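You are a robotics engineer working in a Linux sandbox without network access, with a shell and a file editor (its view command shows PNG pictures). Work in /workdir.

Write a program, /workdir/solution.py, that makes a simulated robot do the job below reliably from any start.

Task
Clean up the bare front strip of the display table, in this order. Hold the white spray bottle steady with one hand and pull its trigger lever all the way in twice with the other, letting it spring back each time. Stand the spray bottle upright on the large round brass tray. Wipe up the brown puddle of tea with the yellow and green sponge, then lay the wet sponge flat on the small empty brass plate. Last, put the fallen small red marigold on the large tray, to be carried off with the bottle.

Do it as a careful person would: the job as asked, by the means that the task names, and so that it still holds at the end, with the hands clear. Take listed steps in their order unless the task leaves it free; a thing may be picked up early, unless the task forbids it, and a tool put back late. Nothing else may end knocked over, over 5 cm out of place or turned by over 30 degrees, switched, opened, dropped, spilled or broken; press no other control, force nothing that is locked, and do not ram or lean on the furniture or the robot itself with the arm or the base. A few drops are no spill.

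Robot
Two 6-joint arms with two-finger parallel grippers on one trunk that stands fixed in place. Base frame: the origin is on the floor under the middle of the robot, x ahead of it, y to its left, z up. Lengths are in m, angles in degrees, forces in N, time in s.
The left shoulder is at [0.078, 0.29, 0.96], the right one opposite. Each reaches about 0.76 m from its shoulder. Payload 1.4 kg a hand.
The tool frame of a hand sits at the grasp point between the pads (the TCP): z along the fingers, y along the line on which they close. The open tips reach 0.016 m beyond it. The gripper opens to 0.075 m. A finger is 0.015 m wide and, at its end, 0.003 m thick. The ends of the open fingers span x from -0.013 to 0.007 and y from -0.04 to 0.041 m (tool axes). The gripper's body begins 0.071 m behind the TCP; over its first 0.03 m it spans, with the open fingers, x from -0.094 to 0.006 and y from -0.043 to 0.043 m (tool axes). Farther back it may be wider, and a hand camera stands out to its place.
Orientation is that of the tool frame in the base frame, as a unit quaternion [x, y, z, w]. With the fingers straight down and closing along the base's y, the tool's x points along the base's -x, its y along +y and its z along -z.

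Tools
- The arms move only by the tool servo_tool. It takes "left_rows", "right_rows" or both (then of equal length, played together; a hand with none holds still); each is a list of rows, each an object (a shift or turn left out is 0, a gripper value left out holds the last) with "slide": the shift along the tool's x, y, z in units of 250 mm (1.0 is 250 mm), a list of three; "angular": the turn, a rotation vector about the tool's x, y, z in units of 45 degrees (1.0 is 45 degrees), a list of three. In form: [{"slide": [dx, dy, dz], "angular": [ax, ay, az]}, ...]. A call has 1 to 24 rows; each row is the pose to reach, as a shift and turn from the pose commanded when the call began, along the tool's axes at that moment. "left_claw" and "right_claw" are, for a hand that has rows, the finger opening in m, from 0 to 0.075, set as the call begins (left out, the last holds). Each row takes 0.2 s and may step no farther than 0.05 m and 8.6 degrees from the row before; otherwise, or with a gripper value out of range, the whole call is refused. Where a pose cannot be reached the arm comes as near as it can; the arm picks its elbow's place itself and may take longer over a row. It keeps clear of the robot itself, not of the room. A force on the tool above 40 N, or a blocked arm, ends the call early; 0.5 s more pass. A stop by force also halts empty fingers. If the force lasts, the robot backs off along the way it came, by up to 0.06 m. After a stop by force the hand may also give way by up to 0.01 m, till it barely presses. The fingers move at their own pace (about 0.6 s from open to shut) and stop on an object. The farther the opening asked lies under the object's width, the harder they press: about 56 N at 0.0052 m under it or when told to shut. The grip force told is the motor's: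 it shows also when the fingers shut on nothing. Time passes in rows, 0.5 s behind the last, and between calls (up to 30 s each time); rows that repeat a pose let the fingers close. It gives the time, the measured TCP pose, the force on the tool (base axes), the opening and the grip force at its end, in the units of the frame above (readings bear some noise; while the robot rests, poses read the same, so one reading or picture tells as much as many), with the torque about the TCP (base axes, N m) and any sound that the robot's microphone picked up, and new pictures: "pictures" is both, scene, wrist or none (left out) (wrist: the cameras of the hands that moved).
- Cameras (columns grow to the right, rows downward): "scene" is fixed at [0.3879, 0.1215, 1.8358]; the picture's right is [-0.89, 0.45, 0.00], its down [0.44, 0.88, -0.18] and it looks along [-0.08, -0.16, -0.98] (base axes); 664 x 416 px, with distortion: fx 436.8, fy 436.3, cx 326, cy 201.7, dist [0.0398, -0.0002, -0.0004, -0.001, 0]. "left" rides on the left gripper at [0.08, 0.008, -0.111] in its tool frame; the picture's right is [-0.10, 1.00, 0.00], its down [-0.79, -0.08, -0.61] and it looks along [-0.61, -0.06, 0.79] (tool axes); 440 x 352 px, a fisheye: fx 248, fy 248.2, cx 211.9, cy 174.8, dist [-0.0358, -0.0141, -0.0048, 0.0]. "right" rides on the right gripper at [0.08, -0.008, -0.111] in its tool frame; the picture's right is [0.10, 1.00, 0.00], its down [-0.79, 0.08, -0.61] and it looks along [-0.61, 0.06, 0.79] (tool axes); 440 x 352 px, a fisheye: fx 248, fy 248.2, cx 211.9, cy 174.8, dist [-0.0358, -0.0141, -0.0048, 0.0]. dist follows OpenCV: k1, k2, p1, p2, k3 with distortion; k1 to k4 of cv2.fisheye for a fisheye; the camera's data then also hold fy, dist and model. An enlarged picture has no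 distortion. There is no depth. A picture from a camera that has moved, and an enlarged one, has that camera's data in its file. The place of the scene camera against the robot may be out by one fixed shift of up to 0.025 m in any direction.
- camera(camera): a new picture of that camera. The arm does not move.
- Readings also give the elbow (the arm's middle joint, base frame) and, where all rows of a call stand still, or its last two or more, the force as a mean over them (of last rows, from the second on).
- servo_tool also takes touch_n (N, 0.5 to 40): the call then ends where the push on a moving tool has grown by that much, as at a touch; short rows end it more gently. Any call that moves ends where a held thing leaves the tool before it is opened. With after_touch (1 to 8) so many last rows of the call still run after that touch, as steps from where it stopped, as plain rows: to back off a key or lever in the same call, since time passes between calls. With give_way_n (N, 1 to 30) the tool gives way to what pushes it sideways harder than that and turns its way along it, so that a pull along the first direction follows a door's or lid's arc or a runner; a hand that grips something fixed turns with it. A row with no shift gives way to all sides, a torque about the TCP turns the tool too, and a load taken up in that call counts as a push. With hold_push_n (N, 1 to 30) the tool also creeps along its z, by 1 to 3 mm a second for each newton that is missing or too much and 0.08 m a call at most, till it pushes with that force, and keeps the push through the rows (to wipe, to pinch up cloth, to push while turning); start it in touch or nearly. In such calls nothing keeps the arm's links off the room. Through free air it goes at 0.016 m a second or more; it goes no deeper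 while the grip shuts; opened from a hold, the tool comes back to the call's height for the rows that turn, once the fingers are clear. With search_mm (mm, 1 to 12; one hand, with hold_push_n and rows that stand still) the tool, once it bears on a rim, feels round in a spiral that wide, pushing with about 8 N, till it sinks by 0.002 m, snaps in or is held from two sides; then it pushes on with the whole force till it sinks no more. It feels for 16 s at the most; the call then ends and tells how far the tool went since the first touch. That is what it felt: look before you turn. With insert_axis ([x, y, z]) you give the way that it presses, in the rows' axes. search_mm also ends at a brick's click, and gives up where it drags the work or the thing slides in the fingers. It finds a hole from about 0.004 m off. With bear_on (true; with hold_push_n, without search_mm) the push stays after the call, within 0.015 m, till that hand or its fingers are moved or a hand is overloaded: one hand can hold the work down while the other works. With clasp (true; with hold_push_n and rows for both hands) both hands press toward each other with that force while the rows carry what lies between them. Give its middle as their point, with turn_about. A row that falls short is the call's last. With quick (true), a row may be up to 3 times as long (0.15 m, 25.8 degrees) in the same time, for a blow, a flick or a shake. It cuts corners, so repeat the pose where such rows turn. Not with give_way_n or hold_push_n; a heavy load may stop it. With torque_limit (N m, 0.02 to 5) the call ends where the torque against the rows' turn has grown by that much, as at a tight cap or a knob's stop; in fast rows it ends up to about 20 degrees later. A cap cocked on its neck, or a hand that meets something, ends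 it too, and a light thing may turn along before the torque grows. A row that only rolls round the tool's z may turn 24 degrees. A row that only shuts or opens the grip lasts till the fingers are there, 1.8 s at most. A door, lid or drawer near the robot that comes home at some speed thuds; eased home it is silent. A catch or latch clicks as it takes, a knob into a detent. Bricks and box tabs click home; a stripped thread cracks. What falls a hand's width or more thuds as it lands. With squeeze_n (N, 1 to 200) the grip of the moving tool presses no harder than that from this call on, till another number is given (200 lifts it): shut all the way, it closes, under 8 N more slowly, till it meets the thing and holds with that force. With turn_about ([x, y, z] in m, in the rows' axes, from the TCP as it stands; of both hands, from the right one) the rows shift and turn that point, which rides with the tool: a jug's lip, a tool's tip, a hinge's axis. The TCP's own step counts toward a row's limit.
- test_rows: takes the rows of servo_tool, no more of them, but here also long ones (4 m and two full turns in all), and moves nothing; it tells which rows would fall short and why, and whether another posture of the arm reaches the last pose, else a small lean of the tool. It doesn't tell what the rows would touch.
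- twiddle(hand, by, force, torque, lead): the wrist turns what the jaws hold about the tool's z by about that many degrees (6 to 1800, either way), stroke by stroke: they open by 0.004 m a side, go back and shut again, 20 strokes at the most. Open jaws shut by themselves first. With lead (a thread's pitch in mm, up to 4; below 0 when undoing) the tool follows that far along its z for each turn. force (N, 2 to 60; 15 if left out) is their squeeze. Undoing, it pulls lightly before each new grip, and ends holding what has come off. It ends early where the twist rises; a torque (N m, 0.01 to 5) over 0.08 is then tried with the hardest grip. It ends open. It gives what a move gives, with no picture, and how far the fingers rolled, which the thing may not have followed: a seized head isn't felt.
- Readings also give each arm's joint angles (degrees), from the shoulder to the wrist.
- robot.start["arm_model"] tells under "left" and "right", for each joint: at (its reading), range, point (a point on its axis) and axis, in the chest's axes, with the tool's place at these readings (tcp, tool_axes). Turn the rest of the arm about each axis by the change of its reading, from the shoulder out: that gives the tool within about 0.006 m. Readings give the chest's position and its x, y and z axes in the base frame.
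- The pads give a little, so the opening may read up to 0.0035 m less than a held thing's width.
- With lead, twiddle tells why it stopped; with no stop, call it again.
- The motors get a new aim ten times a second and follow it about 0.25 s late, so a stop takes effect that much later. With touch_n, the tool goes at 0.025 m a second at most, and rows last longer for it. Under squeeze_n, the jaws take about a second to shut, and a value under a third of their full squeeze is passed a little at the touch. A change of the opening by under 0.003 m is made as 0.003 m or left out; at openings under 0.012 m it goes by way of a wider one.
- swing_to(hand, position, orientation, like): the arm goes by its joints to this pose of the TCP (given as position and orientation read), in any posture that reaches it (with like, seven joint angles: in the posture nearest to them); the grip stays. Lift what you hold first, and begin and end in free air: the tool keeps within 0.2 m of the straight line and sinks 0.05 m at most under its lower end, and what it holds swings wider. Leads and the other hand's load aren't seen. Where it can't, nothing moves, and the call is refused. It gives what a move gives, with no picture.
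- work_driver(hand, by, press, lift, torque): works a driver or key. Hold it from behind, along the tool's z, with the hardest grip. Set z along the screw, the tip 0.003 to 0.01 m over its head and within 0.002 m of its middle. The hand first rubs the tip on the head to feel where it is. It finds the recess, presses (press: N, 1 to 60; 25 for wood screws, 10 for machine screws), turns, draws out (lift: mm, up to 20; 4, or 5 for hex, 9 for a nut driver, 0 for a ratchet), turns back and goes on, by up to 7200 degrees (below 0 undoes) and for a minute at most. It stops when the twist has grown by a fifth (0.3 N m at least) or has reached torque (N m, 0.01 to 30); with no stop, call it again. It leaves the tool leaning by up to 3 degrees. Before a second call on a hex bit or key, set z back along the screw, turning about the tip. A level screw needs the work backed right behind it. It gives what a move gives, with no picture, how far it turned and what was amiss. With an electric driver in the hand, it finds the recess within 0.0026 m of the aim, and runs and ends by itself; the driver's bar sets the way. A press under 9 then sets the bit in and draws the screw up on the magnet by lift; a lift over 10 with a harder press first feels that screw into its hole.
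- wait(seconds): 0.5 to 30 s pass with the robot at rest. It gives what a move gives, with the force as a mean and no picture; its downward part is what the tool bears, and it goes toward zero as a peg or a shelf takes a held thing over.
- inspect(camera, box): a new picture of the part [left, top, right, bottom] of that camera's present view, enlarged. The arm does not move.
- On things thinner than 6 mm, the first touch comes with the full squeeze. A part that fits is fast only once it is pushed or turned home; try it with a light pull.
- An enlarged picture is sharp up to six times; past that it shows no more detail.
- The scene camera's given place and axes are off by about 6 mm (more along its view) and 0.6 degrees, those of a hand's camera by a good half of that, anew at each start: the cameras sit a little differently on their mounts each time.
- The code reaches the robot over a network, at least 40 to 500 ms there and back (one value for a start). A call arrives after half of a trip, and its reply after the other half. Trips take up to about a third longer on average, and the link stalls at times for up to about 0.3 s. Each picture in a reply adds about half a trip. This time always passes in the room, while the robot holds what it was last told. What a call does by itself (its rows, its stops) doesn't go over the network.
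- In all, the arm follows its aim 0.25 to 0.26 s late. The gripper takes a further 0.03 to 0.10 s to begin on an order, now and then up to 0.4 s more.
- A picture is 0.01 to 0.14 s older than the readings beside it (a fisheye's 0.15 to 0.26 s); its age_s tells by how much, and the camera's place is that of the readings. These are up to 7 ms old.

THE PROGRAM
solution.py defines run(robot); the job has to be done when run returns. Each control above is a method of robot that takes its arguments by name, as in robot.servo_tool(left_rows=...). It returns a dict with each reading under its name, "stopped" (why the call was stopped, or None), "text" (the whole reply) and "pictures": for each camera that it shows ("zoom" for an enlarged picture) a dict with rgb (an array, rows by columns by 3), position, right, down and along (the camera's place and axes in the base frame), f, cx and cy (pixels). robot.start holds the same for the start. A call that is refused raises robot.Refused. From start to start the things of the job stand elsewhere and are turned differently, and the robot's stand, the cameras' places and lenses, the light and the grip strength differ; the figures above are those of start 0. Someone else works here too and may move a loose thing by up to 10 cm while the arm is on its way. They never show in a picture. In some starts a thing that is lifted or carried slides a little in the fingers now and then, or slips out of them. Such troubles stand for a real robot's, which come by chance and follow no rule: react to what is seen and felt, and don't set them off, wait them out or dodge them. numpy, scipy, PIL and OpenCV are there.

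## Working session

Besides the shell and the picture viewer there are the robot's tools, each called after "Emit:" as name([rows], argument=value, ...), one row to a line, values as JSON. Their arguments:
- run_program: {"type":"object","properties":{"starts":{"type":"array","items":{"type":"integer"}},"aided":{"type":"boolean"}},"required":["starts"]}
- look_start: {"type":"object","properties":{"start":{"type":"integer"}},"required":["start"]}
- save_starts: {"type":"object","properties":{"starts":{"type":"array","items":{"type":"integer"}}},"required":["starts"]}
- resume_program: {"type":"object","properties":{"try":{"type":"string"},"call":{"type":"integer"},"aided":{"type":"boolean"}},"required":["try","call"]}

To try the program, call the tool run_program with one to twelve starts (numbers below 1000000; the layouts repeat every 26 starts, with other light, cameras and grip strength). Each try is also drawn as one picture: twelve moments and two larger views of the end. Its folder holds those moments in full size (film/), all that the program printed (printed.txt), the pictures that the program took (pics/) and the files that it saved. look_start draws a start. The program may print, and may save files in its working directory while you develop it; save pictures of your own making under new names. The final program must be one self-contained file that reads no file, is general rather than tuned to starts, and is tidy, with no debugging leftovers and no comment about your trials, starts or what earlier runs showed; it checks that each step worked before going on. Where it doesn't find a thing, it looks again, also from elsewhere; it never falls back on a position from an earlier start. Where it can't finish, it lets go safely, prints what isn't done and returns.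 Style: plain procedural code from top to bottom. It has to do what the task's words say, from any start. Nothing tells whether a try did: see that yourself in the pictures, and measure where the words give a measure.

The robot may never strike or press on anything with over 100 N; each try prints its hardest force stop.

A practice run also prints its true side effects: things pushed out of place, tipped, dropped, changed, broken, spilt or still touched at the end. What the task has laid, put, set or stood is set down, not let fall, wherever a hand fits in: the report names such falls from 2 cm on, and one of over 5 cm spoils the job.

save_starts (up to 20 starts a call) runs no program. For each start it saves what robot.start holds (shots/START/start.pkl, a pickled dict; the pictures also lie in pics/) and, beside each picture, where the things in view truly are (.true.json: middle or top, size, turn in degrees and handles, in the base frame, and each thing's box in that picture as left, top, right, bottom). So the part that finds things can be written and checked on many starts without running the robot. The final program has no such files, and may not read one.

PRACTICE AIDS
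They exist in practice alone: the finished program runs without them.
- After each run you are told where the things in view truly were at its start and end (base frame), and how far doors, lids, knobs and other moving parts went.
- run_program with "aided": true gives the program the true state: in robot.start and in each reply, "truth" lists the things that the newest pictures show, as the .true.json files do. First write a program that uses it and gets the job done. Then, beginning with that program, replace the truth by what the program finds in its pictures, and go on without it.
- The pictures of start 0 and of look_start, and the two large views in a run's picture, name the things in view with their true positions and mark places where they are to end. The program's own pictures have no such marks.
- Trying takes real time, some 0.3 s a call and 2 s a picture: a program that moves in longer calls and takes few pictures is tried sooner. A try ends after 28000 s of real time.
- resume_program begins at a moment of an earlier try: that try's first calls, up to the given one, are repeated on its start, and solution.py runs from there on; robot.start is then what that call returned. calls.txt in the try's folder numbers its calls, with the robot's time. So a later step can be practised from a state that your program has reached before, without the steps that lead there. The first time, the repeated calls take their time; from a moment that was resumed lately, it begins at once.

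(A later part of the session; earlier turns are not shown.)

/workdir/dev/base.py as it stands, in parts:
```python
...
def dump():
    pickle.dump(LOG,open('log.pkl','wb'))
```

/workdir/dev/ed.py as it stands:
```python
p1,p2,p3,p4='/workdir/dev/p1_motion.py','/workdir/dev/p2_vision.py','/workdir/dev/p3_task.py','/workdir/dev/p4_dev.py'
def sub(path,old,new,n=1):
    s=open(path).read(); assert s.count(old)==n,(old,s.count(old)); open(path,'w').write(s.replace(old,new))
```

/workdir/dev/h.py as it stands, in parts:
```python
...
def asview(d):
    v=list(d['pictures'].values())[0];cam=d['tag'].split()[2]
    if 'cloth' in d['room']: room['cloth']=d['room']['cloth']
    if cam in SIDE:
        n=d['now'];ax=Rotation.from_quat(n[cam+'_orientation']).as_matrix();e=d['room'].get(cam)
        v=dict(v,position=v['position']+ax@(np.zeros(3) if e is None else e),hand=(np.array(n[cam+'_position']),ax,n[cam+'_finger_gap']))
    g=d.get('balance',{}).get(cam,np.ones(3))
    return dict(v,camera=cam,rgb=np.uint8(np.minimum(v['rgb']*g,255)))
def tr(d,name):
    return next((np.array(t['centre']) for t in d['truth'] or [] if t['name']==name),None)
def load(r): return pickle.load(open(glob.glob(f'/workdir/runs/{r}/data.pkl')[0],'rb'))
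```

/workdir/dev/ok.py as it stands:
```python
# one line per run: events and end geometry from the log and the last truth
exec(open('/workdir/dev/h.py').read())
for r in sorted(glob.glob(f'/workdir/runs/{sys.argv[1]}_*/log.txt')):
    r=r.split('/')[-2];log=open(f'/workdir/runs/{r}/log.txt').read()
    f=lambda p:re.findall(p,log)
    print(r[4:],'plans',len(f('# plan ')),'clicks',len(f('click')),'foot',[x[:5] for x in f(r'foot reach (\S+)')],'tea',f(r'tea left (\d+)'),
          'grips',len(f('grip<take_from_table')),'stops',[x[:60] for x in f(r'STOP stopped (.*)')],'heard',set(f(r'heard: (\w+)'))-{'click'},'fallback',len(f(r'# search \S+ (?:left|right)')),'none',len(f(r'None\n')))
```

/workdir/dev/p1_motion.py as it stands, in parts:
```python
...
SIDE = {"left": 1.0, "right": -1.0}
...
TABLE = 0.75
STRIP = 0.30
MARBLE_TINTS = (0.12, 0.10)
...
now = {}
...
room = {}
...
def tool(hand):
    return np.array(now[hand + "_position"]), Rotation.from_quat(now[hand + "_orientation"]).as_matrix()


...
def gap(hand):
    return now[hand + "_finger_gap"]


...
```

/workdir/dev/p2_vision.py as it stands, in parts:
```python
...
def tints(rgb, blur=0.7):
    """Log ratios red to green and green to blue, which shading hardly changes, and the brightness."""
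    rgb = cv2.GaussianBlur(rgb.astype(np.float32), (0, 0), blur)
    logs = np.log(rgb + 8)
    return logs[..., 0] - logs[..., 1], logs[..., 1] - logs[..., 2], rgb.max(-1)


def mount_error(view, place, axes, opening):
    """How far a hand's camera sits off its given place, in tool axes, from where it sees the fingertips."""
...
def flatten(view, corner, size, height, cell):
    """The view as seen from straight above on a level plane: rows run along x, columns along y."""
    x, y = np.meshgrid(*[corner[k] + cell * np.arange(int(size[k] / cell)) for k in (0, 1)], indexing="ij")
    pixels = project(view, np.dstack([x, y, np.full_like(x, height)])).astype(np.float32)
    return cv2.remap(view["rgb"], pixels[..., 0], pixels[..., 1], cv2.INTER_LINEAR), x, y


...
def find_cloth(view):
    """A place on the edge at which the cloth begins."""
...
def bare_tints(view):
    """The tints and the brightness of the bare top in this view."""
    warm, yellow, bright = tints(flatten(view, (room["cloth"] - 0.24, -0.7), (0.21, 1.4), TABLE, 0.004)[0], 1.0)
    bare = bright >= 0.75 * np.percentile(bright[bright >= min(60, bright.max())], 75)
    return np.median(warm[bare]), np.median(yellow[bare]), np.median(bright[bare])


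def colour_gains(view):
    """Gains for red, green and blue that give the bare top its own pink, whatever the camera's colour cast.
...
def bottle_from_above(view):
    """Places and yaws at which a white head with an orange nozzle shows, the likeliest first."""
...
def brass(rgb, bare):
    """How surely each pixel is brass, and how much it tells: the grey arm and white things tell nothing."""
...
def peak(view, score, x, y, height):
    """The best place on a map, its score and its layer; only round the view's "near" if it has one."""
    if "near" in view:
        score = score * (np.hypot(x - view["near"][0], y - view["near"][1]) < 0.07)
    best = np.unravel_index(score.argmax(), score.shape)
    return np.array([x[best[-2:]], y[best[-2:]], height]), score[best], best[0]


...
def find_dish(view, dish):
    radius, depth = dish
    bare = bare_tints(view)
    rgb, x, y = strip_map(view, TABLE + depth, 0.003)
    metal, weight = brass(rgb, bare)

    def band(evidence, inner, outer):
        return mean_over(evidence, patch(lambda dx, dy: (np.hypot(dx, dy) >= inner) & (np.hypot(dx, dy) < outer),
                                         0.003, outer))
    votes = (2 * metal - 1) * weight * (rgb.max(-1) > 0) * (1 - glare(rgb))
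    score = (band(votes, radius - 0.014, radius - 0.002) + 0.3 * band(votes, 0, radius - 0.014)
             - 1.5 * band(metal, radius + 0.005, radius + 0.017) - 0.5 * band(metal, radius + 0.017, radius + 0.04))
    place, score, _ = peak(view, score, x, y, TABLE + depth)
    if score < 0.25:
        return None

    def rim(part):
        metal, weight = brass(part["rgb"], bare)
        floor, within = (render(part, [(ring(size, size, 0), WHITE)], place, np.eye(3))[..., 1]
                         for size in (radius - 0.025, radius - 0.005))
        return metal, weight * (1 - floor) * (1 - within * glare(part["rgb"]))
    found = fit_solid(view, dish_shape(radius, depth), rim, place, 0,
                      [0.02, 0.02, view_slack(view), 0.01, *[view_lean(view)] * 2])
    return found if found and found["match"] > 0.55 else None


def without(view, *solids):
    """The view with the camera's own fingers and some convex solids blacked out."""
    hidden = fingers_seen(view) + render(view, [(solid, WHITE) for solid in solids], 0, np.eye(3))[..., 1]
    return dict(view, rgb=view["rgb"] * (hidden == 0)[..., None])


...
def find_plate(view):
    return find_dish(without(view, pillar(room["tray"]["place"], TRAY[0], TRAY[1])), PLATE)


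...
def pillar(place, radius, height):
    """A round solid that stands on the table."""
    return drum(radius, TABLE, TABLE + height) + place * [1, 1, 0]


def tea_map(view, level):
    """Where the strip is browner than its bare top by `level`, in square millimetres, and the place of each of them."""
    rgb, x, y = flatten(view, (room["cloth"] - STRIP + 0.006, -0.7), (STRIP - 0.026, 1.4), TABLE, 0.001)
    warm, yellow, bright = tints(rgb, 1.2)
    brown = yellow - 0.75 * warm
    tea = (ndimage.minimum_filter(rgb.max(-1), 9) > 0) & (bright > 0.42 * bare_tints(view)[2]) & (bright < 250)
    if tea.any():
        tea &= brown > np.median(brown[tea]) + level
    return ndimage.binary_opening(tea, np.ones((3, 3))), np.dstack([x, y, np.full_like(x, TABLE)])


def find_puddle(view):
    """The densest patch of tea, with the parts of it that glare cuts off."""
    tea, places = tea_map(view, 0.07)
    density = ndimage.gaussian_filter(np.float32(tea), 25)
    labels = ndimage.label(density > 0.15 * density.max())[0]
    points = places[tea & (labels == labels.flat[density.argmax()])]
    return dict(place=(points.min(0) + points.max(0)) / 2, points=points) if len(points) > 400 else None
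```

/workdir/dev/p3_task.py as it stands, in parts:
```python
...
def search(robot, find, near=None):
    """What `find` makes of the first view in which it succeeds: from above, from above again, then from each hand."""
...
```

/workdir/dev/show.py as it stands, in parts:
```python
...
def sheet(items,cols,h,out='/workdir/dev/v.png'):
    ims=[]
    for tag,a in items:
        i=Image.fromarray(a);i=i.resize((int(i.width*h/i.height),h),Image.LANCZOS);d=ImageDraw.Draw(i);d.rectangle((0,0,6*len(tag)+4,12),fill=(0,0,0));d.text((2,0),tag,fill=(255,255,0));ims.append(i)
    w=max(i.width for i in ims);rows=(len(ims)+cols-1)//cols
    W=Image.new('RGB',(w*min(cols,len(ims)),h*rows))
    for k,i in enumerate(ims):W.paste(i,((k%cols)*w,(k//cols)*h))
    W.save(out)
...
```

Emit:
save_starts(starts=[260,261,262,263,264,265,266,267,268,269,270,271,272,273,274,275,276,277,278,279])

```text
shots/260: start.pkl, pics/000_scene.true.json, pics/000_right.true.json, pics/000_left.true.json
shots/261: start.pkl, pics/000_scene.true.json, pics/000_right.true.json, pics/000_left.true.json
shots/262: start.pkl, pics/000_scene.true.json, pics/000_right.true.json, pics/000_left.true.json
shots/263: start.pkl, pics/000_scene.true.json, pics/000_right.true.json, pics/000_left.true.json
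shots/264: start.pkl, pics/000_scene.true.json, pics/000_right.true.json, pics/000_left.true.json
shots/265: start.pkl, pics/000_scene.true.json, pics/000_right.true.json, pics/000_left.true.json
shots/266: start.pkl, pics/000_scene.true.json, pics/000_right.true.json, pics/000_left.true.json
shots/267: start.pkl, pics/000_scene.true.json, pics/000_right.true.json, pics/000_left.true.json
shots/268: start.pkl, pics/000_scene.true.json, pics/000_right.true.json, pics/000_left.true.json
shots/269: start.pkl, pics/000_scene.true.json, pics/000_right.true.json, pics/000_left.true.json
shots/270: start.pkl, pics/000_scene.true.json, pics/000_right.true.json, pics/000_left.true.json
shots/271: start.pkl, pics/000_scene.true.json, pics/000_right.true.json, pics/000_left.true.json
shots/272: start.pkl, pics/000_scene.true.json, pics/000_right.true.json, pics/000_left.true.json
shots/273: start.pkl, pics/000_scene.true.json, pics/000_right.true.json, pics/000_left.true.json
shots/274: start.pkl, pics/000_scene.true.json, pics/000_right.true.json, pics/000_left.true.json
shots/275: start.pkl, pics/000_scene.true.json, pics/000_right.true.json, pics/000_left.true.json
shots/276: start.pkl, pics/000_scene.true.json, pics/000_right.true.json, pics/000_left.true.json
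shots/277: start.pkl, pics/000_scene.true.json, pics/000_right.true.json, pics/000_left.true.json
shots/278: start.pkl, pics/000_scene.true.json, pics/000_right.true.json, pics/000_left.true.json
shots/279: start.pkl, pics/000_scene.true.json, pics/000_right.true.json, pics/000_left.true.json
```

Emit:
save_starts(starts=[280,281,282,283,284,285,286,287,288,289,290,291,292,293,294,295,296,297,298,299])

```text
shots/280: start.pkl, pics/000_scene.true.json, pics/000_right.true.json, pics/000_left.true.json
shots/281: start.pkl, pics/000_scene.true.json, pics/000_right.true.json, pics/000_left.true.json
shots/282: start.pkl, pics/000_scene.true.json, pics/000_right.true.json, pics/000_left.true.json
shots/283: start.pkl, pics/000_scene.true.json, pics/000_right.true.json, pics/000_left.true.json
shots/284: start.pkl, pics/000_scene.true.json, pics/000_right.true.json, pics/000_left.true.json
shots/285: start.pkl, pics/000_scene.true.json, pics/000_right.true.json, pics/000_left.true.json
shots/286: start.pkl, pics/000_scene.true.json, pics/000_right.true.json, pics/000_left.true.json
shots/287: start.pkl, pics/000_scene.true.json, pics/000_right.true.json, pics/000_left.true.json
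shots/288: start.pkl, pics/000_scene.true.json, pics/000_right.true.json, pics/000_left.true.json
shots/289: start.pkl, pics/000_scene.true.json, pics/000_right.true.json, pics/000_left.true.json
shots/290: start.pkl, pics/000_scene.true.json, pics/000_right.true.json, pics/000_left.true.json
shots/291: start.pkl, pics/000_scene.true.json, pics/000_right.true.json, pics/000_left.true.json
shots/292: start.pkl, pics/000_scene.true.json, pics/000_right.true.json, pics/000_left.true.json
shots/293: start.pkl, pics/000_scene.true.json, pics/000_right.true.json, pics/000_left.true.json
shots/294: start.pkl, pics/000_scene.true.json, pics/000_right.true.json, pics/000_left.true.json
shots/295: start.pkl, pics/000_scene.true.json, pics/000_right.true.json, pics/000_left.true.json
shots/296: start.pkl, pics/000_scene.true.json, pics/000_right.true.json, pics/000_left.true.json
shots/297: start.pkl, pics/000_scene.true.json, pics/000_right.true.json, pics/000_left.true.json
shots/298: start.pkl, pics/000_scene.true.json, pics/000_right.true.json, pics/000_left.true.json
shots/299: start.pkl, pics/000_scene.true.json, pics/000_right.true.json, pics/000_left.true.json
```

```bash
cd /workdir && cat > dev/t39.py <<'EOF'
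# scene detectors and wrist colour statistics on saved starts
exec(open('/workdir/dev/h.py').read())
from multiprocessing import Pool
def job(s):
    S=pickle.load(open(f'/workdir/shots/{s}/start.pkl','rb'));v=S['pictures']['scene'];out=[]
    T={t['name']:t for t in json.load(open(f'/workdir/shots/{s}/pics/000_scene.true.json'))['things']}
    c=find_cloth(v)
    if c is None: return s,['nocloth'],None
    room['cloth']=c['place'][0];bt=[bare_tints(S['pictures'][k]) for k in ('scene','left','right')]
    v=dict(v,rgb=np.uint8(np.minimum(v['rgb']*colour_gains(v),255)))
    room['tray']=dict(place=np.array(T['large brass tray']['centre']))
    for name,find in (('sponge',find_sponge),('large brass tray',find_tray),('empty brass plate',find_plate),('red marigold',find_marigold)):
        if name not in T: continue
        f=find(v)
        if f and np.linalg.norm((f['place']-T[name]['centre'])[:2])>.045: out.append('WRONG-'+name.split()[-1])
        if not f: out.append('no-'+name.split()[-1])
    p=np.array(T['spray bottle']['centre']);tried=[]
    for g,_ in bottle_from_above(v):
        if len(tried)<3 and all(np.linalg.norm(g-o)>.08 for o in tried): tried.append(g)
    if not any(np.linalg.norm((g-p)[:2])<0.14 for g in tried): out.append('no-bottle')
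    now.update(S)
    for h in SIDE:
        if mount_error(S['pictures'][h],*tool(h),gap(h)) is None: out.append('mount-'+h)
    return s,out,bt
if __name__=='__main__':
    with Pool(2) as P: R=P.map(job,range(200,300))
    pickle.dump(R,open('/workdir/dev/t39.pkl','wb'))
    print('; '.join(f"{s} {' '.join(o)}" for s,o,_ in R if o))
    B=np.array([b for _,_,b in R if b]);print(np.percentile(B[:,0],[0,5,50,95,100],axis=0).T);print(np.percentile(B[:,1:].reshape(-1,3),[0,5,50,95,100],axis=0).T)
EOF
time python3 dev/t39.py
```

```text
202 no-tray mount-right; 210 no-sponge; 221 mount-left; 228 mount-right; 237 mount-right; 239 mount-right; 244 no-sponge; 254 mount-right; 256 mount-right; 260 mount-right; 262 mount-left; 268 mount-right; 288 mount-left; 291 mount-right; 294 mount-left mount-right
[[  0.     0.07   0.12   0.17   0.19]
 [  0.01   0.04   0.1    0.14   0.18]
 [168.82 182.31 211.32 236.55 254.61]]
[[  0.     0.04   0.1    0.15   0.22]
 [  0.02   0.05   0.1    0.15   0.19]
 [138.84 193.69 229.97 254.04 254.64]]
real	0m33.477s
user	1m2.196s
sys	0m1.395s
```

```bash
cd /workdir && python3 - <<'EOF'
exec(open('/workdir/dev/h.py').read())
R=pickle.load(open('/workdir/dev/t39.pkl','rb'))
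P=lambda s,c:pickle.load(open(f'/workdir/shots/{s}/start.pkl','rb'))['pictures'][c]['rgb']
sheet([(f'{s}',P(s,'scene')) for s in (202,210,244)]+[(f'{s}',P(s,c)) for s,c in ((228,'right'),(294,'left'),(262,'left'))],3,270)
key=lambda f:[(s,*np.round(f(b),2)) for s,_,b in sorted(R,key=lambda r:f(r[2])[0])]
o=lambda L:' '.join(f"{x[0]}({x[1]:.2f})" for x in L)
for nm,f in (('scene bright',lambda b:[b[0][2]]),('scene warm',lambda b:[b[0][0]+b[0][1]]),('left bright',lambda b:[b[1][2]]),('right bright',lambda b:[b[2][2]]),('left warm',lambda b:[b[1][0]+b[1][1]]),('right warm',lambda b:[b[2][0]+b[2][1]])):
    k=key(f);print(nm,o(k[:3]),'..',o(k[-3:]))
EOF
```

```text
scene bright 243(168.82) 261(175.84) 254(178.50) .. 281(243.99) 283(244.86) 202(254.61)
scene warm 202(0.04) 284(0.05) 240(0.06) .. 214(0.33) 203(0.33) 246(0.34)
left bright 207(174.01) 204(194.68) 275(199.61) .. 254(254.45) 271(254.45) 261(254.52)
right bright 222(138.84) 257(179.59) 213(183.20) .. 211(253.91) 255(254.35) 290(254.64)
left warm 289(0.04) 248(0.06) 204(0.09) .. 231(0.29) 246(0.31) 221(0.31)
right warm 211(0.07) 290(0.09) 255(0.10) .. 210(0.33) 228(0.34) 246(0.41)
```

View /workdir/dev/v.png

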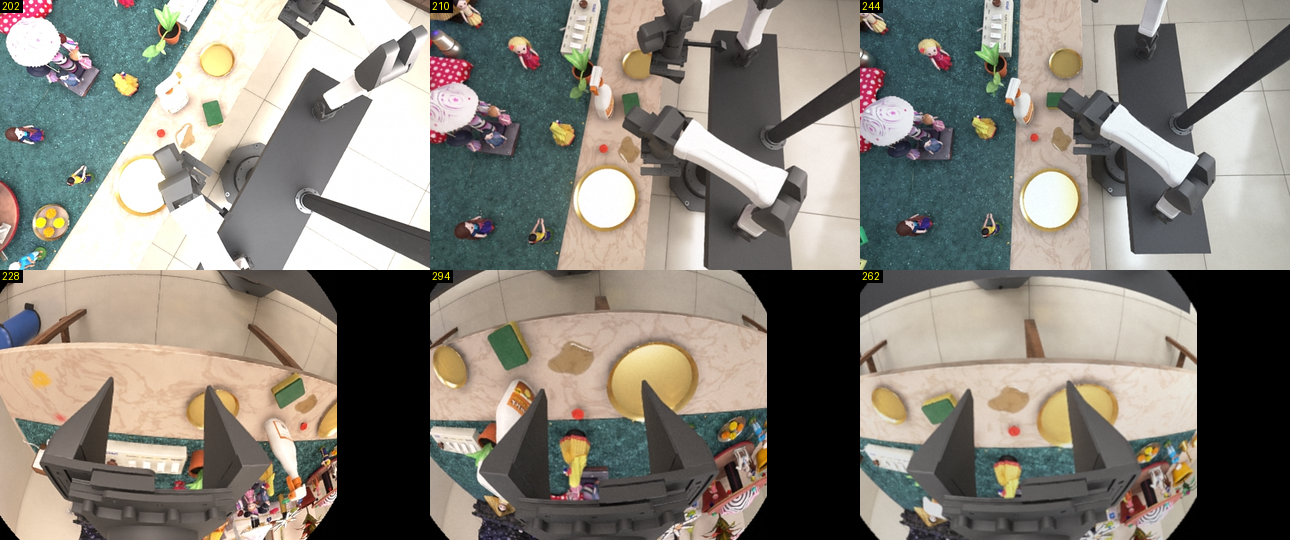

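Emit:
run_program(starts=[174,202,243,246,222,290,261,284], aided=true)

```text
start 174: the program ran to its end; ended at 229 s after 174 calls; force stops 0; side effects: none; picture: runs/038_start174/film.png
truly, at the start (base frame, m): spray bottle middle [0.576, -0.085, 0.885], turned -22.0 degrees; large brass tray middle [0.49, 0.208, 0.76], turned 83.0 degrees; sponge middle [0.405, -0.168, 0.766]; empty brass plate middle [0.499, -0.36, 0.758], turned -151.0 degrees; red marigold middle [0.609, 0.0, 0.762], turned -111.0 degrees
truly, at the end (base frame, m): spray bottle middle [0.5, 0.227, 0.889], turned -41.0 degrees; spray bottle trigger middle [0.472, 0.251, 0.979], turned to -0.0 degrees (shut 0.0, open 20.0); large brass tray middle [0.49, 0.208, 0.76], turned 83.0 degrees; sponge middle [0.505, -0.361, 0.77]; empty brass plate middle [0.499, -0.36, 0.758], turned -151.0 degrees; red marigold middle [0.455, 0.146, 0.766], turned -33.0 degrees
truly, parts that move: spray bottle trigger turns from 0 (shut) to 20 (open) degrees: -0 at the start, -0 to 20 on the way, -0 at the end; canopy tassel turns from -60 (shut) to 60 (open) degrees: 0 at the start, 0 to 0 on the way, 0 at the end; canopy tassel turns from -60 (shut) to 60 (open) degrees: 0 at the start, 0 to 0 on the way, 0 at the end; canopy tassel turns from -60 (shut) to 60 (open) degrees: 0 at the start, 0 to 0 on the way, 0 at the end; rose-frocked doll rider turns from -70 (shut) to 70 (open) degrees: -0 at the start, -0 to -0 on the way, -0 at the end; blue-frocked doll rider turns from -70 (shut) to 70 (open) degrees: -0 at the start, -0 to -0 on the way, -0 at the end; umbrella ride canopy turns from 0 (shut) to 360 (open) degrees: -0 at the start, -0 to -0 on the way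, -0 at the end; canopy tassel turns from -60 (shut) to 60 (open) degrees: 0 at the start, 0 to 0 on the way, 0 at the end
The whole job is done.

start 202: the program ran to its end; ended at 198 s after 210 calls; force stops 0; side effects: sponge was laid on the spill, not wiped over it; picture: runs/038_start202/film.png
truly, at the start (base frame, m): spray bottle middle [0.551, -0.076, 0.885], turned 69.0 degrees; spray bottle trigger middle [0.538, -0.111, 0.975], turned to -0.0 degrees (shut 0.0, open 20.0); large brass tray middle [0.487, 0.266, 0.76], turned 174.0 degrees; sponge middle [0.402, -0.11, 0.766]; empty brass plate middle [0.501, -0.312, 0.758], turned 133.0 degrees; red marigold middle [0.539, 0.062, 0.762], turned -37.0 degrees
truly, at the end (base frame, m): spray bottle middle [0.482, 0.298, 0.889], turned -34.0 degrees; spray bottle trigger middle [0.452, 0.318, 0.979], turned to -0.0 degrees (shut 0.0, open 20.0); large brass tray middle [0.487, 0.266, 0.76], turned 174.0 degrees; sponge middle [0.402, -0.11, 0.766]; empty brass plate middle [0.501, -0.312, 0.758], turned 133.0 degrees; red marigold middle [0.539, 0.062, 0.762], turned -37.0 degrees
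truly, parts that move: spray bottle trigger turns from 0 (shut) to 20 (open) degrees: -0 at the start, -0 to 20 on the way, -0 at the end; swing switch turns from 0 (shut) to 24 (open) degrees: -0 at the start, -0 to -0 on the way, -0 at the end; umbrella switch turns from 0 (shut) to 24 (open) degrees: -0 at the start, -0 to -0 on the way, -0 at the end; carousel switch turns from 0 (shut) to 24 (open) degrees: -0 at the start, -0 to -0 on the way, -0 at the end; lights switch turns from 0 (shut) to 24 (open) degrees: 24 at the start, 24 to 24 on the way, 24 at the end; canopy tassel turns from -60 (shut) to 60 (open) degrees: 0 at the start, 0 to 0 on the way, 0 at the end; rose-frocked doll rider turns from -70 (shut) to 70 (open) degrees: -0 at the start, -0 to -0 on the way, -0 at the end; blue-frocked doll rider turns from -70 (shut) to 70 (open) degrees: -0 at the start, -0 to -0 on the way, -0 at the end
Not done, or not seen to be done: wiping up the tea; laying the sponge on the plate; putting the marigold on the tray

start 243: the program ran to its end; ended at 240 s after 187 calls; force stops 0; side effects: none; picture: runs/038_start243/film.png
truly, at the start (base frame, m): spray bottle middle [0.625, -0.103, 0.885], turned 27.0 degrees; spray bottle trigger middle [0.592, -0.12, 0.975], turned to -0.0 degrees (shut 0.0, open 20.0); large brass tray middle [0.507, 0.299, 0.76], turned 114.0 degrees; sponge middle [0.47, -0.1, 0.766]; empty brass plate middle [0.584, -0.272, 0.758], turned 13.0 degrees; red marigold middle [0.628, 0.009, 0.762], turned 48.0 degrees
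truly, at the end (base frame, m): spray bottle middle [0.509, 0.317, 0.889], turned -31.0 degrees; spray bottle trigger middle [0.477, 0.336, 0.979], turned to -0.0 degrees (shut 0.0, open 20.0); large brass tray middle [0.507, 0.299, 0.76], turned 114.0 degrees; sponge middle [0.59, -0.274, 0.77]; empty brass plate middle [0.584, -0.272, 0.758], turned 13.0 degrees; red marigold middle [0.478, 0.23, 0.766], turned 135.0 degrees
truly, parts that move: spray bottle trigger turns from 0 (shut) to 20 (open) degrees: -0 at the start, -0 to 20 on the way, -0 at the end; swing switch turns from 0 (shut) to 24 (open) degrees: -0 at the start, -0 to -0 on the way, -0 at the end; umbrella switch turns from 0 (shut) to 24 (open) degrees: -0 at the start, -0 to -0 on the way, -0 at the end; carousel switch turns from 0 (shut) to 24 (open) degrees: -0 at the start, -0 to -0 on the way, -0 at the end; canopy tassel turns from -60 (shut) to 60 (open) degrees: 0 at the start, 0 to 0 on the way, 0 at the end; canopy tassel turns from -60 (shut) to 60 (open) degrees: 0 at the start, 0 to 0 on the way, 0 at the end; rose-frocked doll rider turns from -70 (shut) to 70 (open) degrees: -0 at the start, -0 to -0 on the way, -0 at the end; canopy tassel turns from -60 (shut) to 60 (open) degrees: 0 at the start, 0 to 0 on the way, 0 at the end
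The whole job is done.

start 246: the program ran to its end; ended at 224 s after 172 calls; force stops 0; side effects: none; picture: runs/038_start246/film.png
truly, at the start (base frame, m): spray bottle middle [0.481, -0.093, 0.885], turned -176.0 degrees; spray bottle trigger middle [0.518, -0.091, 0.975], turned to -0.0 degrees (shut 0.0, open 20.0); large brass tray middle [0.433, 0.261, 0.76], turned 146.0 degrees; sponge middle [0.353, -0.135, 0.766]; empty brass plate middle [0.447, -0.311, 0.758], turned -132.0 degrees; red marigold middle [0.499, 0.018, 0.762], turned -162.0 degrees; small potted plant middle [0.626, -0.214, 0.825], turned -90.0 degrees; yellow sari doll middle [0.645, 0.001, 0.841], turned 90.0 degrees
truly, at the end (base frame, m): spray bottle middle [0.442, 0.289, 0.889], turned 144.0 degrees; large brass tray middle [0.433, 0.261, 0.76], turned 146.0 degrees; sponge middle [0.45, -0.311, 0.77]; empty brass plate middle [0.447, -0.311, 0.758], turned -132.0 degrees; red marigold middle [0.414, 0.2, 0.766], turned -69.0 degrees
truly, parts that move: spray bottle trigger turns from 0 (shut) to 20 (open) degrees: -0 at the start, -0 to 20 on the way, -0 at the end; canopy tassel turns from -60 (shut) to 60 (open) degrees: 0 at the start, 0 to 0 on the way, 0 at the end; swing switch turns from 0 (shut) to 24 (open) degrees: -0 at the start, -0 to -0 on the way, -0 at the end; canopy tassel turns from -60 (shut) to 60 (open) degrees: 0 at the start, 0 to 0 on the way, 0 at the end; canopy tassel turns from -60 (shut) to 60 (open) degrees: 0 at the start, 0 to 0 on the way, 0 at the end; rose-frocked doll rider turns from -70 (shut) to 70 (open) degrees: -0 at the start, -0 to -0 on the way, -0 at the end; blue-frocked doll rider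 turns from -70 (shut) to 70 (open) degrees: -0 at the start, -0 to -0 on the way, -0 at the end; canopy tassel turns from -60 (shut) to 60 (open) degrees: 0 at the start, 0 to 0 on the way, 0 at the end
The whole job is done.

start 222: the program ran to its end; ended at 286 s after 206 calls; force stops 0; side effects: none; picture: runs/038_start222/film.png
truly, at the start (base frame, m): spray bottle middle [0.527, -0.079, 0.885], turned 78.0 degrees; spray bottle trigger middle [0.52, -0.114, 0.975], turned to -0.0 degrees (shut 0.0, open 20.0); large brass tray middle [0.433, 0.204, 0.76], turned 90.0 degrees; sponge middle [0.405, -0.093, 0.766]; empty brass plate middle [0.441, -0.314, 0.758], turned 148.0 degrees; red marigold middle [0.485, 0.038, 0.762], turned -52.0 degrees; yellow sari doll middle [0.657, 0.001, 0.841], turned 90.0 degrees; clay dancer figurine middle [0.641, 0.337, 0.823], turned 2.0 degrees
truly, at the end (base frame, m): spray bottle middle [0.427, 0.207, 0.889], turned -41.0 degrees; spray bottle trigger middle [0.4, 0.231, 0.979], turned to -0.0 degrees (shut 0.0, open 20.0); large brass tray middle [0.433, 0.204, 0.76], turned 90.0 degrees; sponge middle [0.443, -0.315, 0.77]; empty brass plate middle [0.441, -0.314, 0.758], turned 148.0 degrees; red marigold middle [0.381, 0.139, 0.766], turned 25.0 degrees
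truly, parts that move: spray bottle trigger turns from 0 (shut) to 20 (open) degrees: -0 at the start, -0 to 20 on the way, -0 at the end; swing switch turns from 0 (shut) to 24 (open) degrees: -0 at the start, -0 to -0 on the way, -0 at the end; umbrella switch turns from 0 (shut) to 24 (open) degrees: -0 at the start, -0 to -0 on the way, -0 at the end; carousel switch turns from 0 (shut) to 24 (open) degrees: -0 at the start, -0 to -0 on the way, -0 at the end; blonde doll's left arm turns from 0 (shut) to 130 (open) degrees: 6 at the start, 6 to 6 on the way, 6 at the end; blonde doll's right arm turns from 0 (shut) to 130 (open) degrees: 61.5 at the start, 61.5 to 61.5 on the way, 61.5 at the end; rose-frocked doll rider turns from -70 (shut) to 70 (open) degrees: -0 at the start, -0 to -0 on the way, -0 at the end; lights switch turns from 0 (shut) to 24 (open) degrees: 24 at the start, 24 to 24 on the way, 24 at the end
The whole job is done.

start 290: the program ran to its end; ended at 226 s after 194 calls; force stops 0; side effects: none; picture: runs/038_start290/film.png
truly, at the start (base frame, m): spray bottle middle [0.55, -0.138, 0.885], turned -90.0 degrees; spray bottle trigger middle [0.55, -0.101, 0.975], turned to -0.0 degrees (shut 0.0, open 20.0); large brass tray middle [0.464, 0.232, 0.76], turned 72.0 degrees; sponge middle [0.425, -0.141, 0.766]; empty brass plate middle [0.434, -0.304, 0.758], turned -110.0 degrees; red marigold middle [0.579, 0.015, 0.762], turned 11.0 degrees
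truly, at the end (base frame, m): spray bottle middle [0.476, 0.243, 0.889], turned -39.0 degrees; spray bottle trigger middle [0.447, 0.266, 0.979], turned to -0.0 degrees (shut 0.0, open 20.0); large brass tray middle [0.464, 0.232, 0.76], turned 72.0 degrees; sponge middle [0.432, -0.298, 0.77]; empty brass plate middle [0.434, -0.304, 0.758], turned -110.0 degrees; red marigold middle [0.424, 0.163, 0.766], turned 89.0 degrees
truly, parts that move: spray bottle trigger turns from 0 (shut) to 20 (open) degrees: -0 at the start, -0 to 20 on the way, -0 at the end; blue-frocked doll rider turns from -70 (shut) to 70 (open) degrees: -0 at the start, -0 to -0 on the way, -0 at the end; rose-frocked doll rider turns from -70 (shut) to 70 (open) degrees: -0 at the start, -0 to -0 on the way, -0 at the end; umbrella ride canopy turns from 0 (shut) to 360 (open) degrees: -0 at the start, -0 to -0 on the way, -0 at the end; canopy tassel turns from -60 (shut) to 60 (open) degrees: 0 at the start, 0 to 0 on the way, 0 at the end; swing switch turns from 0 (shut) to 24 (open) degrees: -0 at the start, -0 to -0 on the way, -0 at the end; blonde doll's right arm turns from 0 (shut) to 130 (open) degrees: 61.5 at the start, 61.5 to 61.5 on the way, 61.5 at the end; umbrella switch turns from 0 (shut) to 24 (open) degrees: -0 at the start, -0 to -0 on the way, -0 at the end
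The whole job is done.

start 261: the program ran to its end; ended at 233 s after 191 calls; force stops 0; side effects: none; picture: runs/038_start261/film.png
truly, at the start (base frame, m): spray bottle middle [0.516, -0.032, 0.885], turned 122.0 degrees; spray bottle trigger middle [0.536, -0.063, 0.975], turned to -0.0 degrees (shut 0.0, open 20.0); large brass tray middle [0.445, 0.386, 0.76], turned -81.0 degrees; sponge middle [0.38, -0.042, 0.766]; empty brass plate middle [0.477, -0.212, 0.758], turned 128.0 degrees; red marigold middle [0.513, 0.09, 0.762], turned -176.0 degrees; clay dancer figurine middle [0.641, 0.387, 0.823], turned 2.0 degrees; carousel switch middle [0.674, -0.429, 0.802], turned to -0.0 degrees (shut 0.0, open 24.0); umbrella switch middle [0.674, -0.382, 0.802], turned to -0.0 degrees (shut 0.0, open 24.0); lights switch middle [0.675, -0.476, 0.802], turned to 24.0 degrees (shut 0.0, open 24.0); swing switch middle [0.674, -0.335, 0.802], turned to -0.0 degrees (shut 0.0, open 24.0)
truly, at the end (base frame, m): spray bottle middle [0.479, 0.375, 0.889], turned 165.0 degrees; large brass tray middle [0.446, 0.386, 0.76], turned -81.0 degrees; sponge middle [0.484, -0.211, 0.77]; empty brass plate middle [0.477, -0.212, 0.758], turned 128.0 degrees; red marigold middle [0.388, 0.335, 0.766], turned -117.0 degrees
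truly, parts that move: spray bottle trigger turns from 0 (shut) to 20 (open) degrees: -0 at the start, -0 to 20 on the way, -0 at the end; carousel switch turns from 0 (shut) to 24 (open) degrees: -0 at the start, -0 to -0 on the way, -0 at the end; umbrella switch turns from 0 (shut) to 24 (open) degrees: -0 at the start, -0 to -0 on the way, -0 at the end; lights switch turns from 0 (shut) to 24 (open) degrees: 24 at the start, 24 to 24 on the way, 24 at the end; swing switch turns from 0 (shut) to 24 (open) degrees: -0 at the start, -0 to -0 on the way, -0 at the end; blue-frocked doll rider turns from -70 (shut) to 70 (open) degrees: -0 at the start, -0 to -0 on the way, -0 at the end; rose-frocked doll rider turns from -70 (shut) to 70 (open) degrees: -0 at the start, -0 to -0 on the way, -0 at the end; umbrella ride canopy turns from 0 (shut) to 360 (open) degrees: -0 at the start, -0 to -0 on the way, -0 at the end
The whole job is done.

start 284: the program ran to its end; ended at 241 s after 188 calls; force stops 0; side effects: none; picture: runs/038_start284/film.png
truly, at the start (base frame, m): spray bottle middle [0.596, -0.125, 0.885], turned 16.0 degrees; spray bottle trigger middle [0.56, -0.135, 0.975], turned to -0.0 degrees (shut 0.0, open 20.0); large brass tray middle [0.494, 0.254, 0.76], turned 91.0 degrees; sponge middle [0.44, -0.096, 0.766]; empty brass plate middle [0.475, -0.286, 0.758], turned -41.0 degrees; red marigold middle [0.65, 0.013, 0.762], turned -105.0 degrees
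truly, at the end (base frame, m): spray bottle middle [0.495, 0.261, 0.889], turned -35.0 degrees; large brass tray middle [0.494, 0.254, 0.76], turned 91.0 degrees; sponge middle [0.477, -0.287, 0.77]; empty brass plate middle [0.475, -0.286, 0.758], turned -41.0 degrees; red marigold middle [0.462, 0.175, 0.766], turned -28.0 degrees
truly, parts that move: spray bottle trigger turns from 0 (shut) to 20 (open) degrees: -0 at the start, -0 to 20 on the way, -0 at the end; swing switch turns from 0 (shut) to 24 (open) degrees: -0 at the start, -0 to -0 on the way, -0 at the end; umbrella switch turns from 0 (shut) to 24 (open) degrees: -0 at the start, -0 to -0 on the way, -0 at the end; canopy tassel turns from -60 (shut) to 60 (open) degrees: 0 at the start, 0 to 0 on the way, 0 at the end; rose-frocked doll rider turns from -70 (shut) to 70 (open) degrees: -0 at the start, -0 to -0 on the way, -0 at the end; blonde doll's right arm turns from 0 (shut) to 130 (open) degrees: 61.5 at the start, 61.5 to 61.5 on the way, 61.5 at the end; blonde doll's left arm turns from 0 (shut) to 130 (open) degrees: 6 at the start, 6 to 6 on the way, 6 at the end; canopy tassel turns from -60 (shut) to 60 (open) degrees: 0 at the start, 0 to 0 on the way, 0 at the end
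The whole job is done.
```

```bash
cd /workdir && python3 dev/ok.py 038 | cut -c1-130; awk '/T:spong/{f=1} f' runs/038_start202/log.txt | grep "# " | cut -c1-110 | head -9; python3 - <<'EOF'
exec(open('/workdir/dev/h.py').read())
D=load('038_start202');log=open('/workdir/runs/038_start202/log.txt').read()
k=int(re.search(r'(\d+) look<search camera scene T:spong',log)[1])
L=[d for d in D if k<=int(d['tag'].split()[0])<k+12]
print([d['tag'] for d in L],L[0]['balance'])
sheet([(d['tag'],asview(d)['rgb']) for d in [L[0]]+[d for d in L if 'inspect' in d['tag'] or 'scene' not in d['tag']][:1]],2,400)
EOF
```

```text
start174 plans 1 clicks 2 foot ['0.068', '0.068'] tea ['24', '0'] grips 2 stops [] heard set() fallback 0 none 0
start202 plans 2 clicks 2 foot ['0.084', '0.084'] tea [] grips 0 stops [] heard set() fallback 2 none 24
start222 plans 2 clicks 2 foot ['0.060', '0.060'] tea ['258', '0'] grips 2 stops [] heard set() fallback 0 none 0
start243 plans 2 clicks 2 foot ['0.066', '0.066'] tea ['0'] grips 2 stops [] heard set() fallback 0 none 0
start246 plans 1 clicks 2 foot ['0.079', '0.078'] tea ['12', '0'] grips 2 stops [] heard set() fallback 0 none 0
start261 plans 2 clicks 2 foot ['0.463', '0.082', '0.082'] tea ['9'] grips 2 stops ['in row 7 (left hand): the held thing left the
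start284 plans 2 clicks 2 foot ['0.056', '0.056'] tea ['0'] grips 2 stops [] heard set() fallback 0 none 0
start290 plans 1 clicks 2 foot ['0.063', '0.063'] tea ['0'] grips 3 stops ['in row 2 (right hand): the held thing left the tool; t
   # search find_sponge scene {place=[ 0.3976 -0.105   0.782 ] yaw=135.7 lean=[-0. -0.] match=0.9532}
   # search find_plate scene {place=[0.721  0.5775 0.766 ] yaw=-2.439e-06 lean=[-0.  0.] match=0.784}
   # search find_marigold scene {place=[0.5396 0.0706 0.762 ] yaw=-1.244e-05 lean=[-0. -0.] match=0.5894}
   # search <lambda> scene {place=[ 0.4975 -0.3165  0.75  ] points=2402}
   # search find_sponge scene {place=[ 0.3976 -0.1049  0.782 ] yaw=135.7 lean=[-0. -0.] match=0.9529}
   # search find_plate scene {place=[0.7211 0.5775 0.766 ] yaw=-7.487e-07 lean=[-0.  0.] match=0.7827}
   # search find_marigold scene {place=[0.5395 0.0704 0.762 ] yaw=-5.791e-06 lean=[ 0. -0.] match=0.5897}
   # search find_sponge scene {place=[ 0.3976 -0.1049  0.782 ] yaw=135.7 lean=[-0. -0.] match=0.9529}
   # search find_plate scene {place=[0.7211 0.5775 0.766 ] yaw=-1.206e-06 lean=[-0.  0.] match=0.7836}
['132 camera scene search', '133 camera scene search', '134 camera scene search', '135 camera scene search', '137 camera scene search', '138 camera scene search', '139 camera scene search', '141 camera scene search', '142 camera scene search', '143 camera scene search'] {'scene': array([1., 1., 1.]), 'right': array([1.  , 1.05, 1.08]), 'left': array([1.03, 1.  , 1.  ])}
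```

View /workdir/dev/v.png

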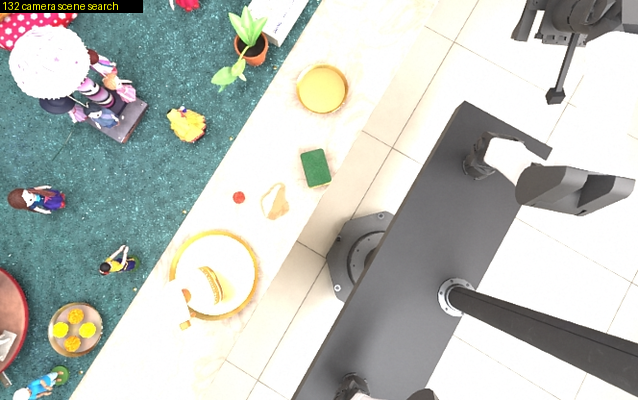

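```bash
cd /workdir && python3 - <<'EOF'
exec(open('/workdir/dev/ed.py').read())
sub(p2,'''    place, score, _ = peak(view, score, x, y, TABLE + depth)
''','''    place, score, _ = peak(view, score - 0.8 * (x > room["cloth"] + 0.01), x, y, TABLE + depth)
''')
EOF
cat > dev/t40.py <<'EOF'
exec(open('/workdir/dev/h.py').read())
D=load('038_start202');d=[d for d in D if d['tag'].startswith('132 ')][0];v=asview(d);room['tray']=d['room']['tray']
print(find_plate(v),room['cloth'])
z=[e for e in D if 'inspect scene' in e['tag']][0];items=[]
for w in (v,asview(z)):
    rgb,x,y=flatten(w,(room['cloth']-0.32,-0.42),(0.34,0.6),TABLE,0.001);warm,yellow,bright=tints(rgb,1.2);br=yellow-0.75*warm
    m,wt=brass(rgb,bare_tints(w));print(bare_tints(w))
    items+=[('',rgb),('brown',np.uint8(np.dstack([np.clip(br*1200,0,255),np.clip(br*1200,0,255),255*(bright>=250)]))),('brass',np.uint8(np.dstack([m,m,m])*255))]
sheet(items,3,250)
EOF
python3 dev/t40.py
```

```text
{'place': array([ 0.49, -0.31,  0.77]), 'yaw': np.float64(8.423093472897322e-06), 'lean': array([-0., -0.,  0.]), 'match': np.float32(0.87951654)} 0.642
(np.float32(0.0002527237), np.float32(0.0027487278), np.float32(254.68674))
(np.float32(0.041704655), np.float32(0.09008813), np.float32(254.18265))
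```

View /workdir/dev/v.png

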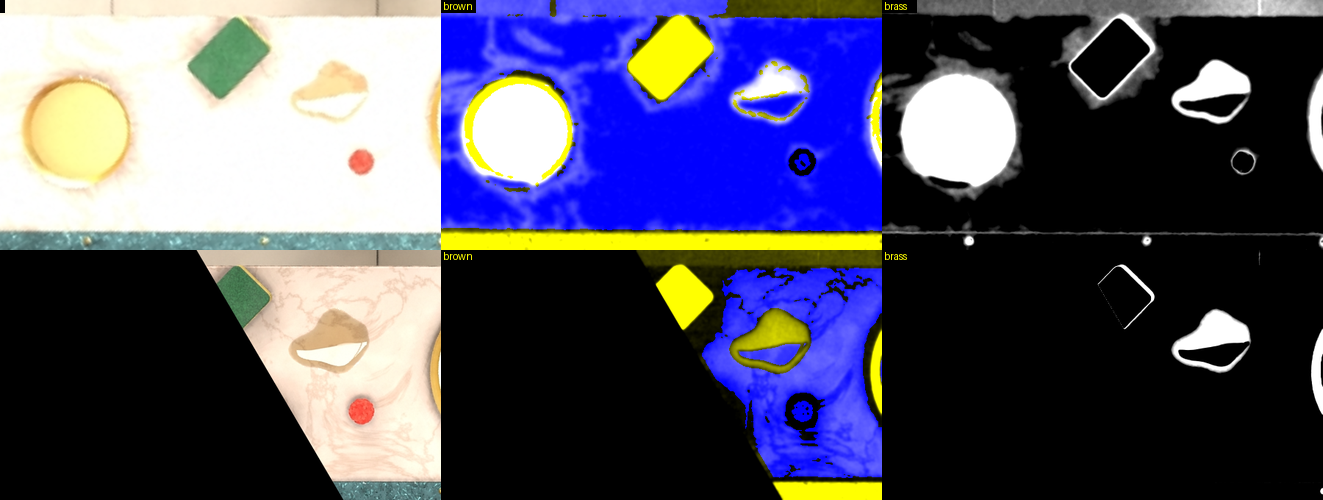

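```bash
cd /workdir && cp dev/p2_vision.py dev/p2_before.py && python3 - <<'EOF'
exec(open('/workdir/dev/ed.py').read())
s=open(p2).read();a=s.index('def tea_map');b=s.index('def find_puddle')
s=s[:a]+'''def tea_map(view, level):
    """Where the strip is browner than its bare top by `level`, in square millimetres, and the place of each of them.

    Where red clips, only a clear yellow counts."""
    rgb, x, y = flatten(view, (room["cloth"] - STRIP + 0.006, -0.7), (STRIP - 0.026, 1.4), TABLE, 0.001)
    warm, yellow, bright = tints(rgb, 1.2)
    brown, bare = yellow - 0.75 * warm, bare_tints(view)
    shown = (ndimage.minimum_filter(rgb.max(-1), 9) > 0) & (bright > 0.42 * bare[2])
    tea = shown & (bright < 250)
    if tea.any():
        tea &= brown > min(np.median(brown[tea]), bare[1] - 0.75 * bare[0] + 0.03) + level
    tea |= shown & (bright >= 250) & (brown > 0.1) & (yellow > max(bare[1], MARBLE_TINTS[1]) + 0.09)
    return ndimage.binary_opening(tea, np.ones((3, 3))), np.dstack([x, y, np.full_like(x, TABLE)])


'''+s[b:]
open(p2,'w').write(s)
EOF
cat > dev/t41.py <<'EOF'
exec(open('/workdir/dev/h.py').read())
OLD={};exec(open('/workdir/dev/p1_motion.py').read()+open('/workdir/dev/p2_before.py').read(),OLD);OLD['room']=room
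from multiprocessing import Pool
def job(r):
    D=load(r);out=[]
    S=[d for d in D if 'camera scene search' in d['tag'] and d['room'].get('bottle') and d['room'].get('pulls',0)>=2 and d['truth']]
    if not S: return None
    d=S[min(3,len(S)-1)];v=asview(d);g=lambda n:tr(d,n)
    if any(g(n) is None for n in ('sponge','red marigold','empty brass plate')): return None
    off=d['room']['tray']['place']-g('large brass tray')
    sol=[pillar(g(n)+off,rad,h) for n,rad,h in (('large brass tray',.123,.03),('empty brass plate',.08,.03),('red marigold',.024,.03),('spray bottle',.065,.28),('empty brass plate',.06,.08),('sponge',.06,.034))]
    a,b=OLD['find_puddle'](without(v,*sol)),find_puddle(without(v,*sol))
    n=lambda f:len(f['points']) if f else 0
    if abs(n(a)-n(b))>60 or not b: out.append(f"puddle {n(a)}->{n(b)} {b and b['place']}")
    for z in D:
        if 'inspect scene tea_left' in z['tag']:
            w=without(asview(z),*sol[:5]);P=z['room']['puddle'];span=np.linalg.norm(P['points']-P['place'],axis=1).max()+.025
            c=[(t&(np.linalg.norm(pl-P['place'],axis=-1)<span)).sum() for t,pl in (OLD['tea_map'](w,.045),tea_map(w,.045))]
            if abs(c[0]-c[1])>5: out.append(f'left {c[0]}->{c[1]}')
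    return r[:3]+r[9:]+' '+'; '.join(out) if out else ''
with Pool(2) as P: R=P.map(job,[r.split('/')[-2] for r in sorted(glob.glob('/workdir/runs/0[23]*/data.pkl'))])
print(sum(r is not None for r in R),[r for r in R if r])
EOF
python3 dev/t41.py; python3 dev/t39.py | head -1 | sed 's/[0-9]* mount-[a-z]*;*//g'
```

```text
92 ['038202 puddle 0->3483 [0.45 0.03 0.75]']
202 no-tray 210 no-sponge;     244 no-sponge;        
```

```bash
cd /workdir && cat dev/build.sh && dev/build.sh && wc -l solution.py && python3 -c "import ast;ast.parse(open('solution.py').read())" && ls runs | tail -20
```

```text
#!/bin/bash
# dev build (with logging); "final" strips note(...) lines and the logging wrapper
cd /workdir
if [ "$1" = final ]; then cat dev/p1_motion.py dev/p2_vision.py dev/p3_task.py | grep -v '^ *note(' > solution.py
else cat dev/p1_motion.py dev/p2_vision.py dev/p3_task.py dev/p4_dev.py > solution.py; fi
python3 -m py_compile solution.py && wc -l solution.py
1420 solution.py
1420 solution.py
031_start177
031_start178
031_start179
031_start181
032_start174
032_start177
032_start182
032_start183
032_start184
032_start185
032_start186
032_start187
038_start174
038_start202
038_start222
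038_start243
038_start246
038_start261
038_start284
038_start290
```

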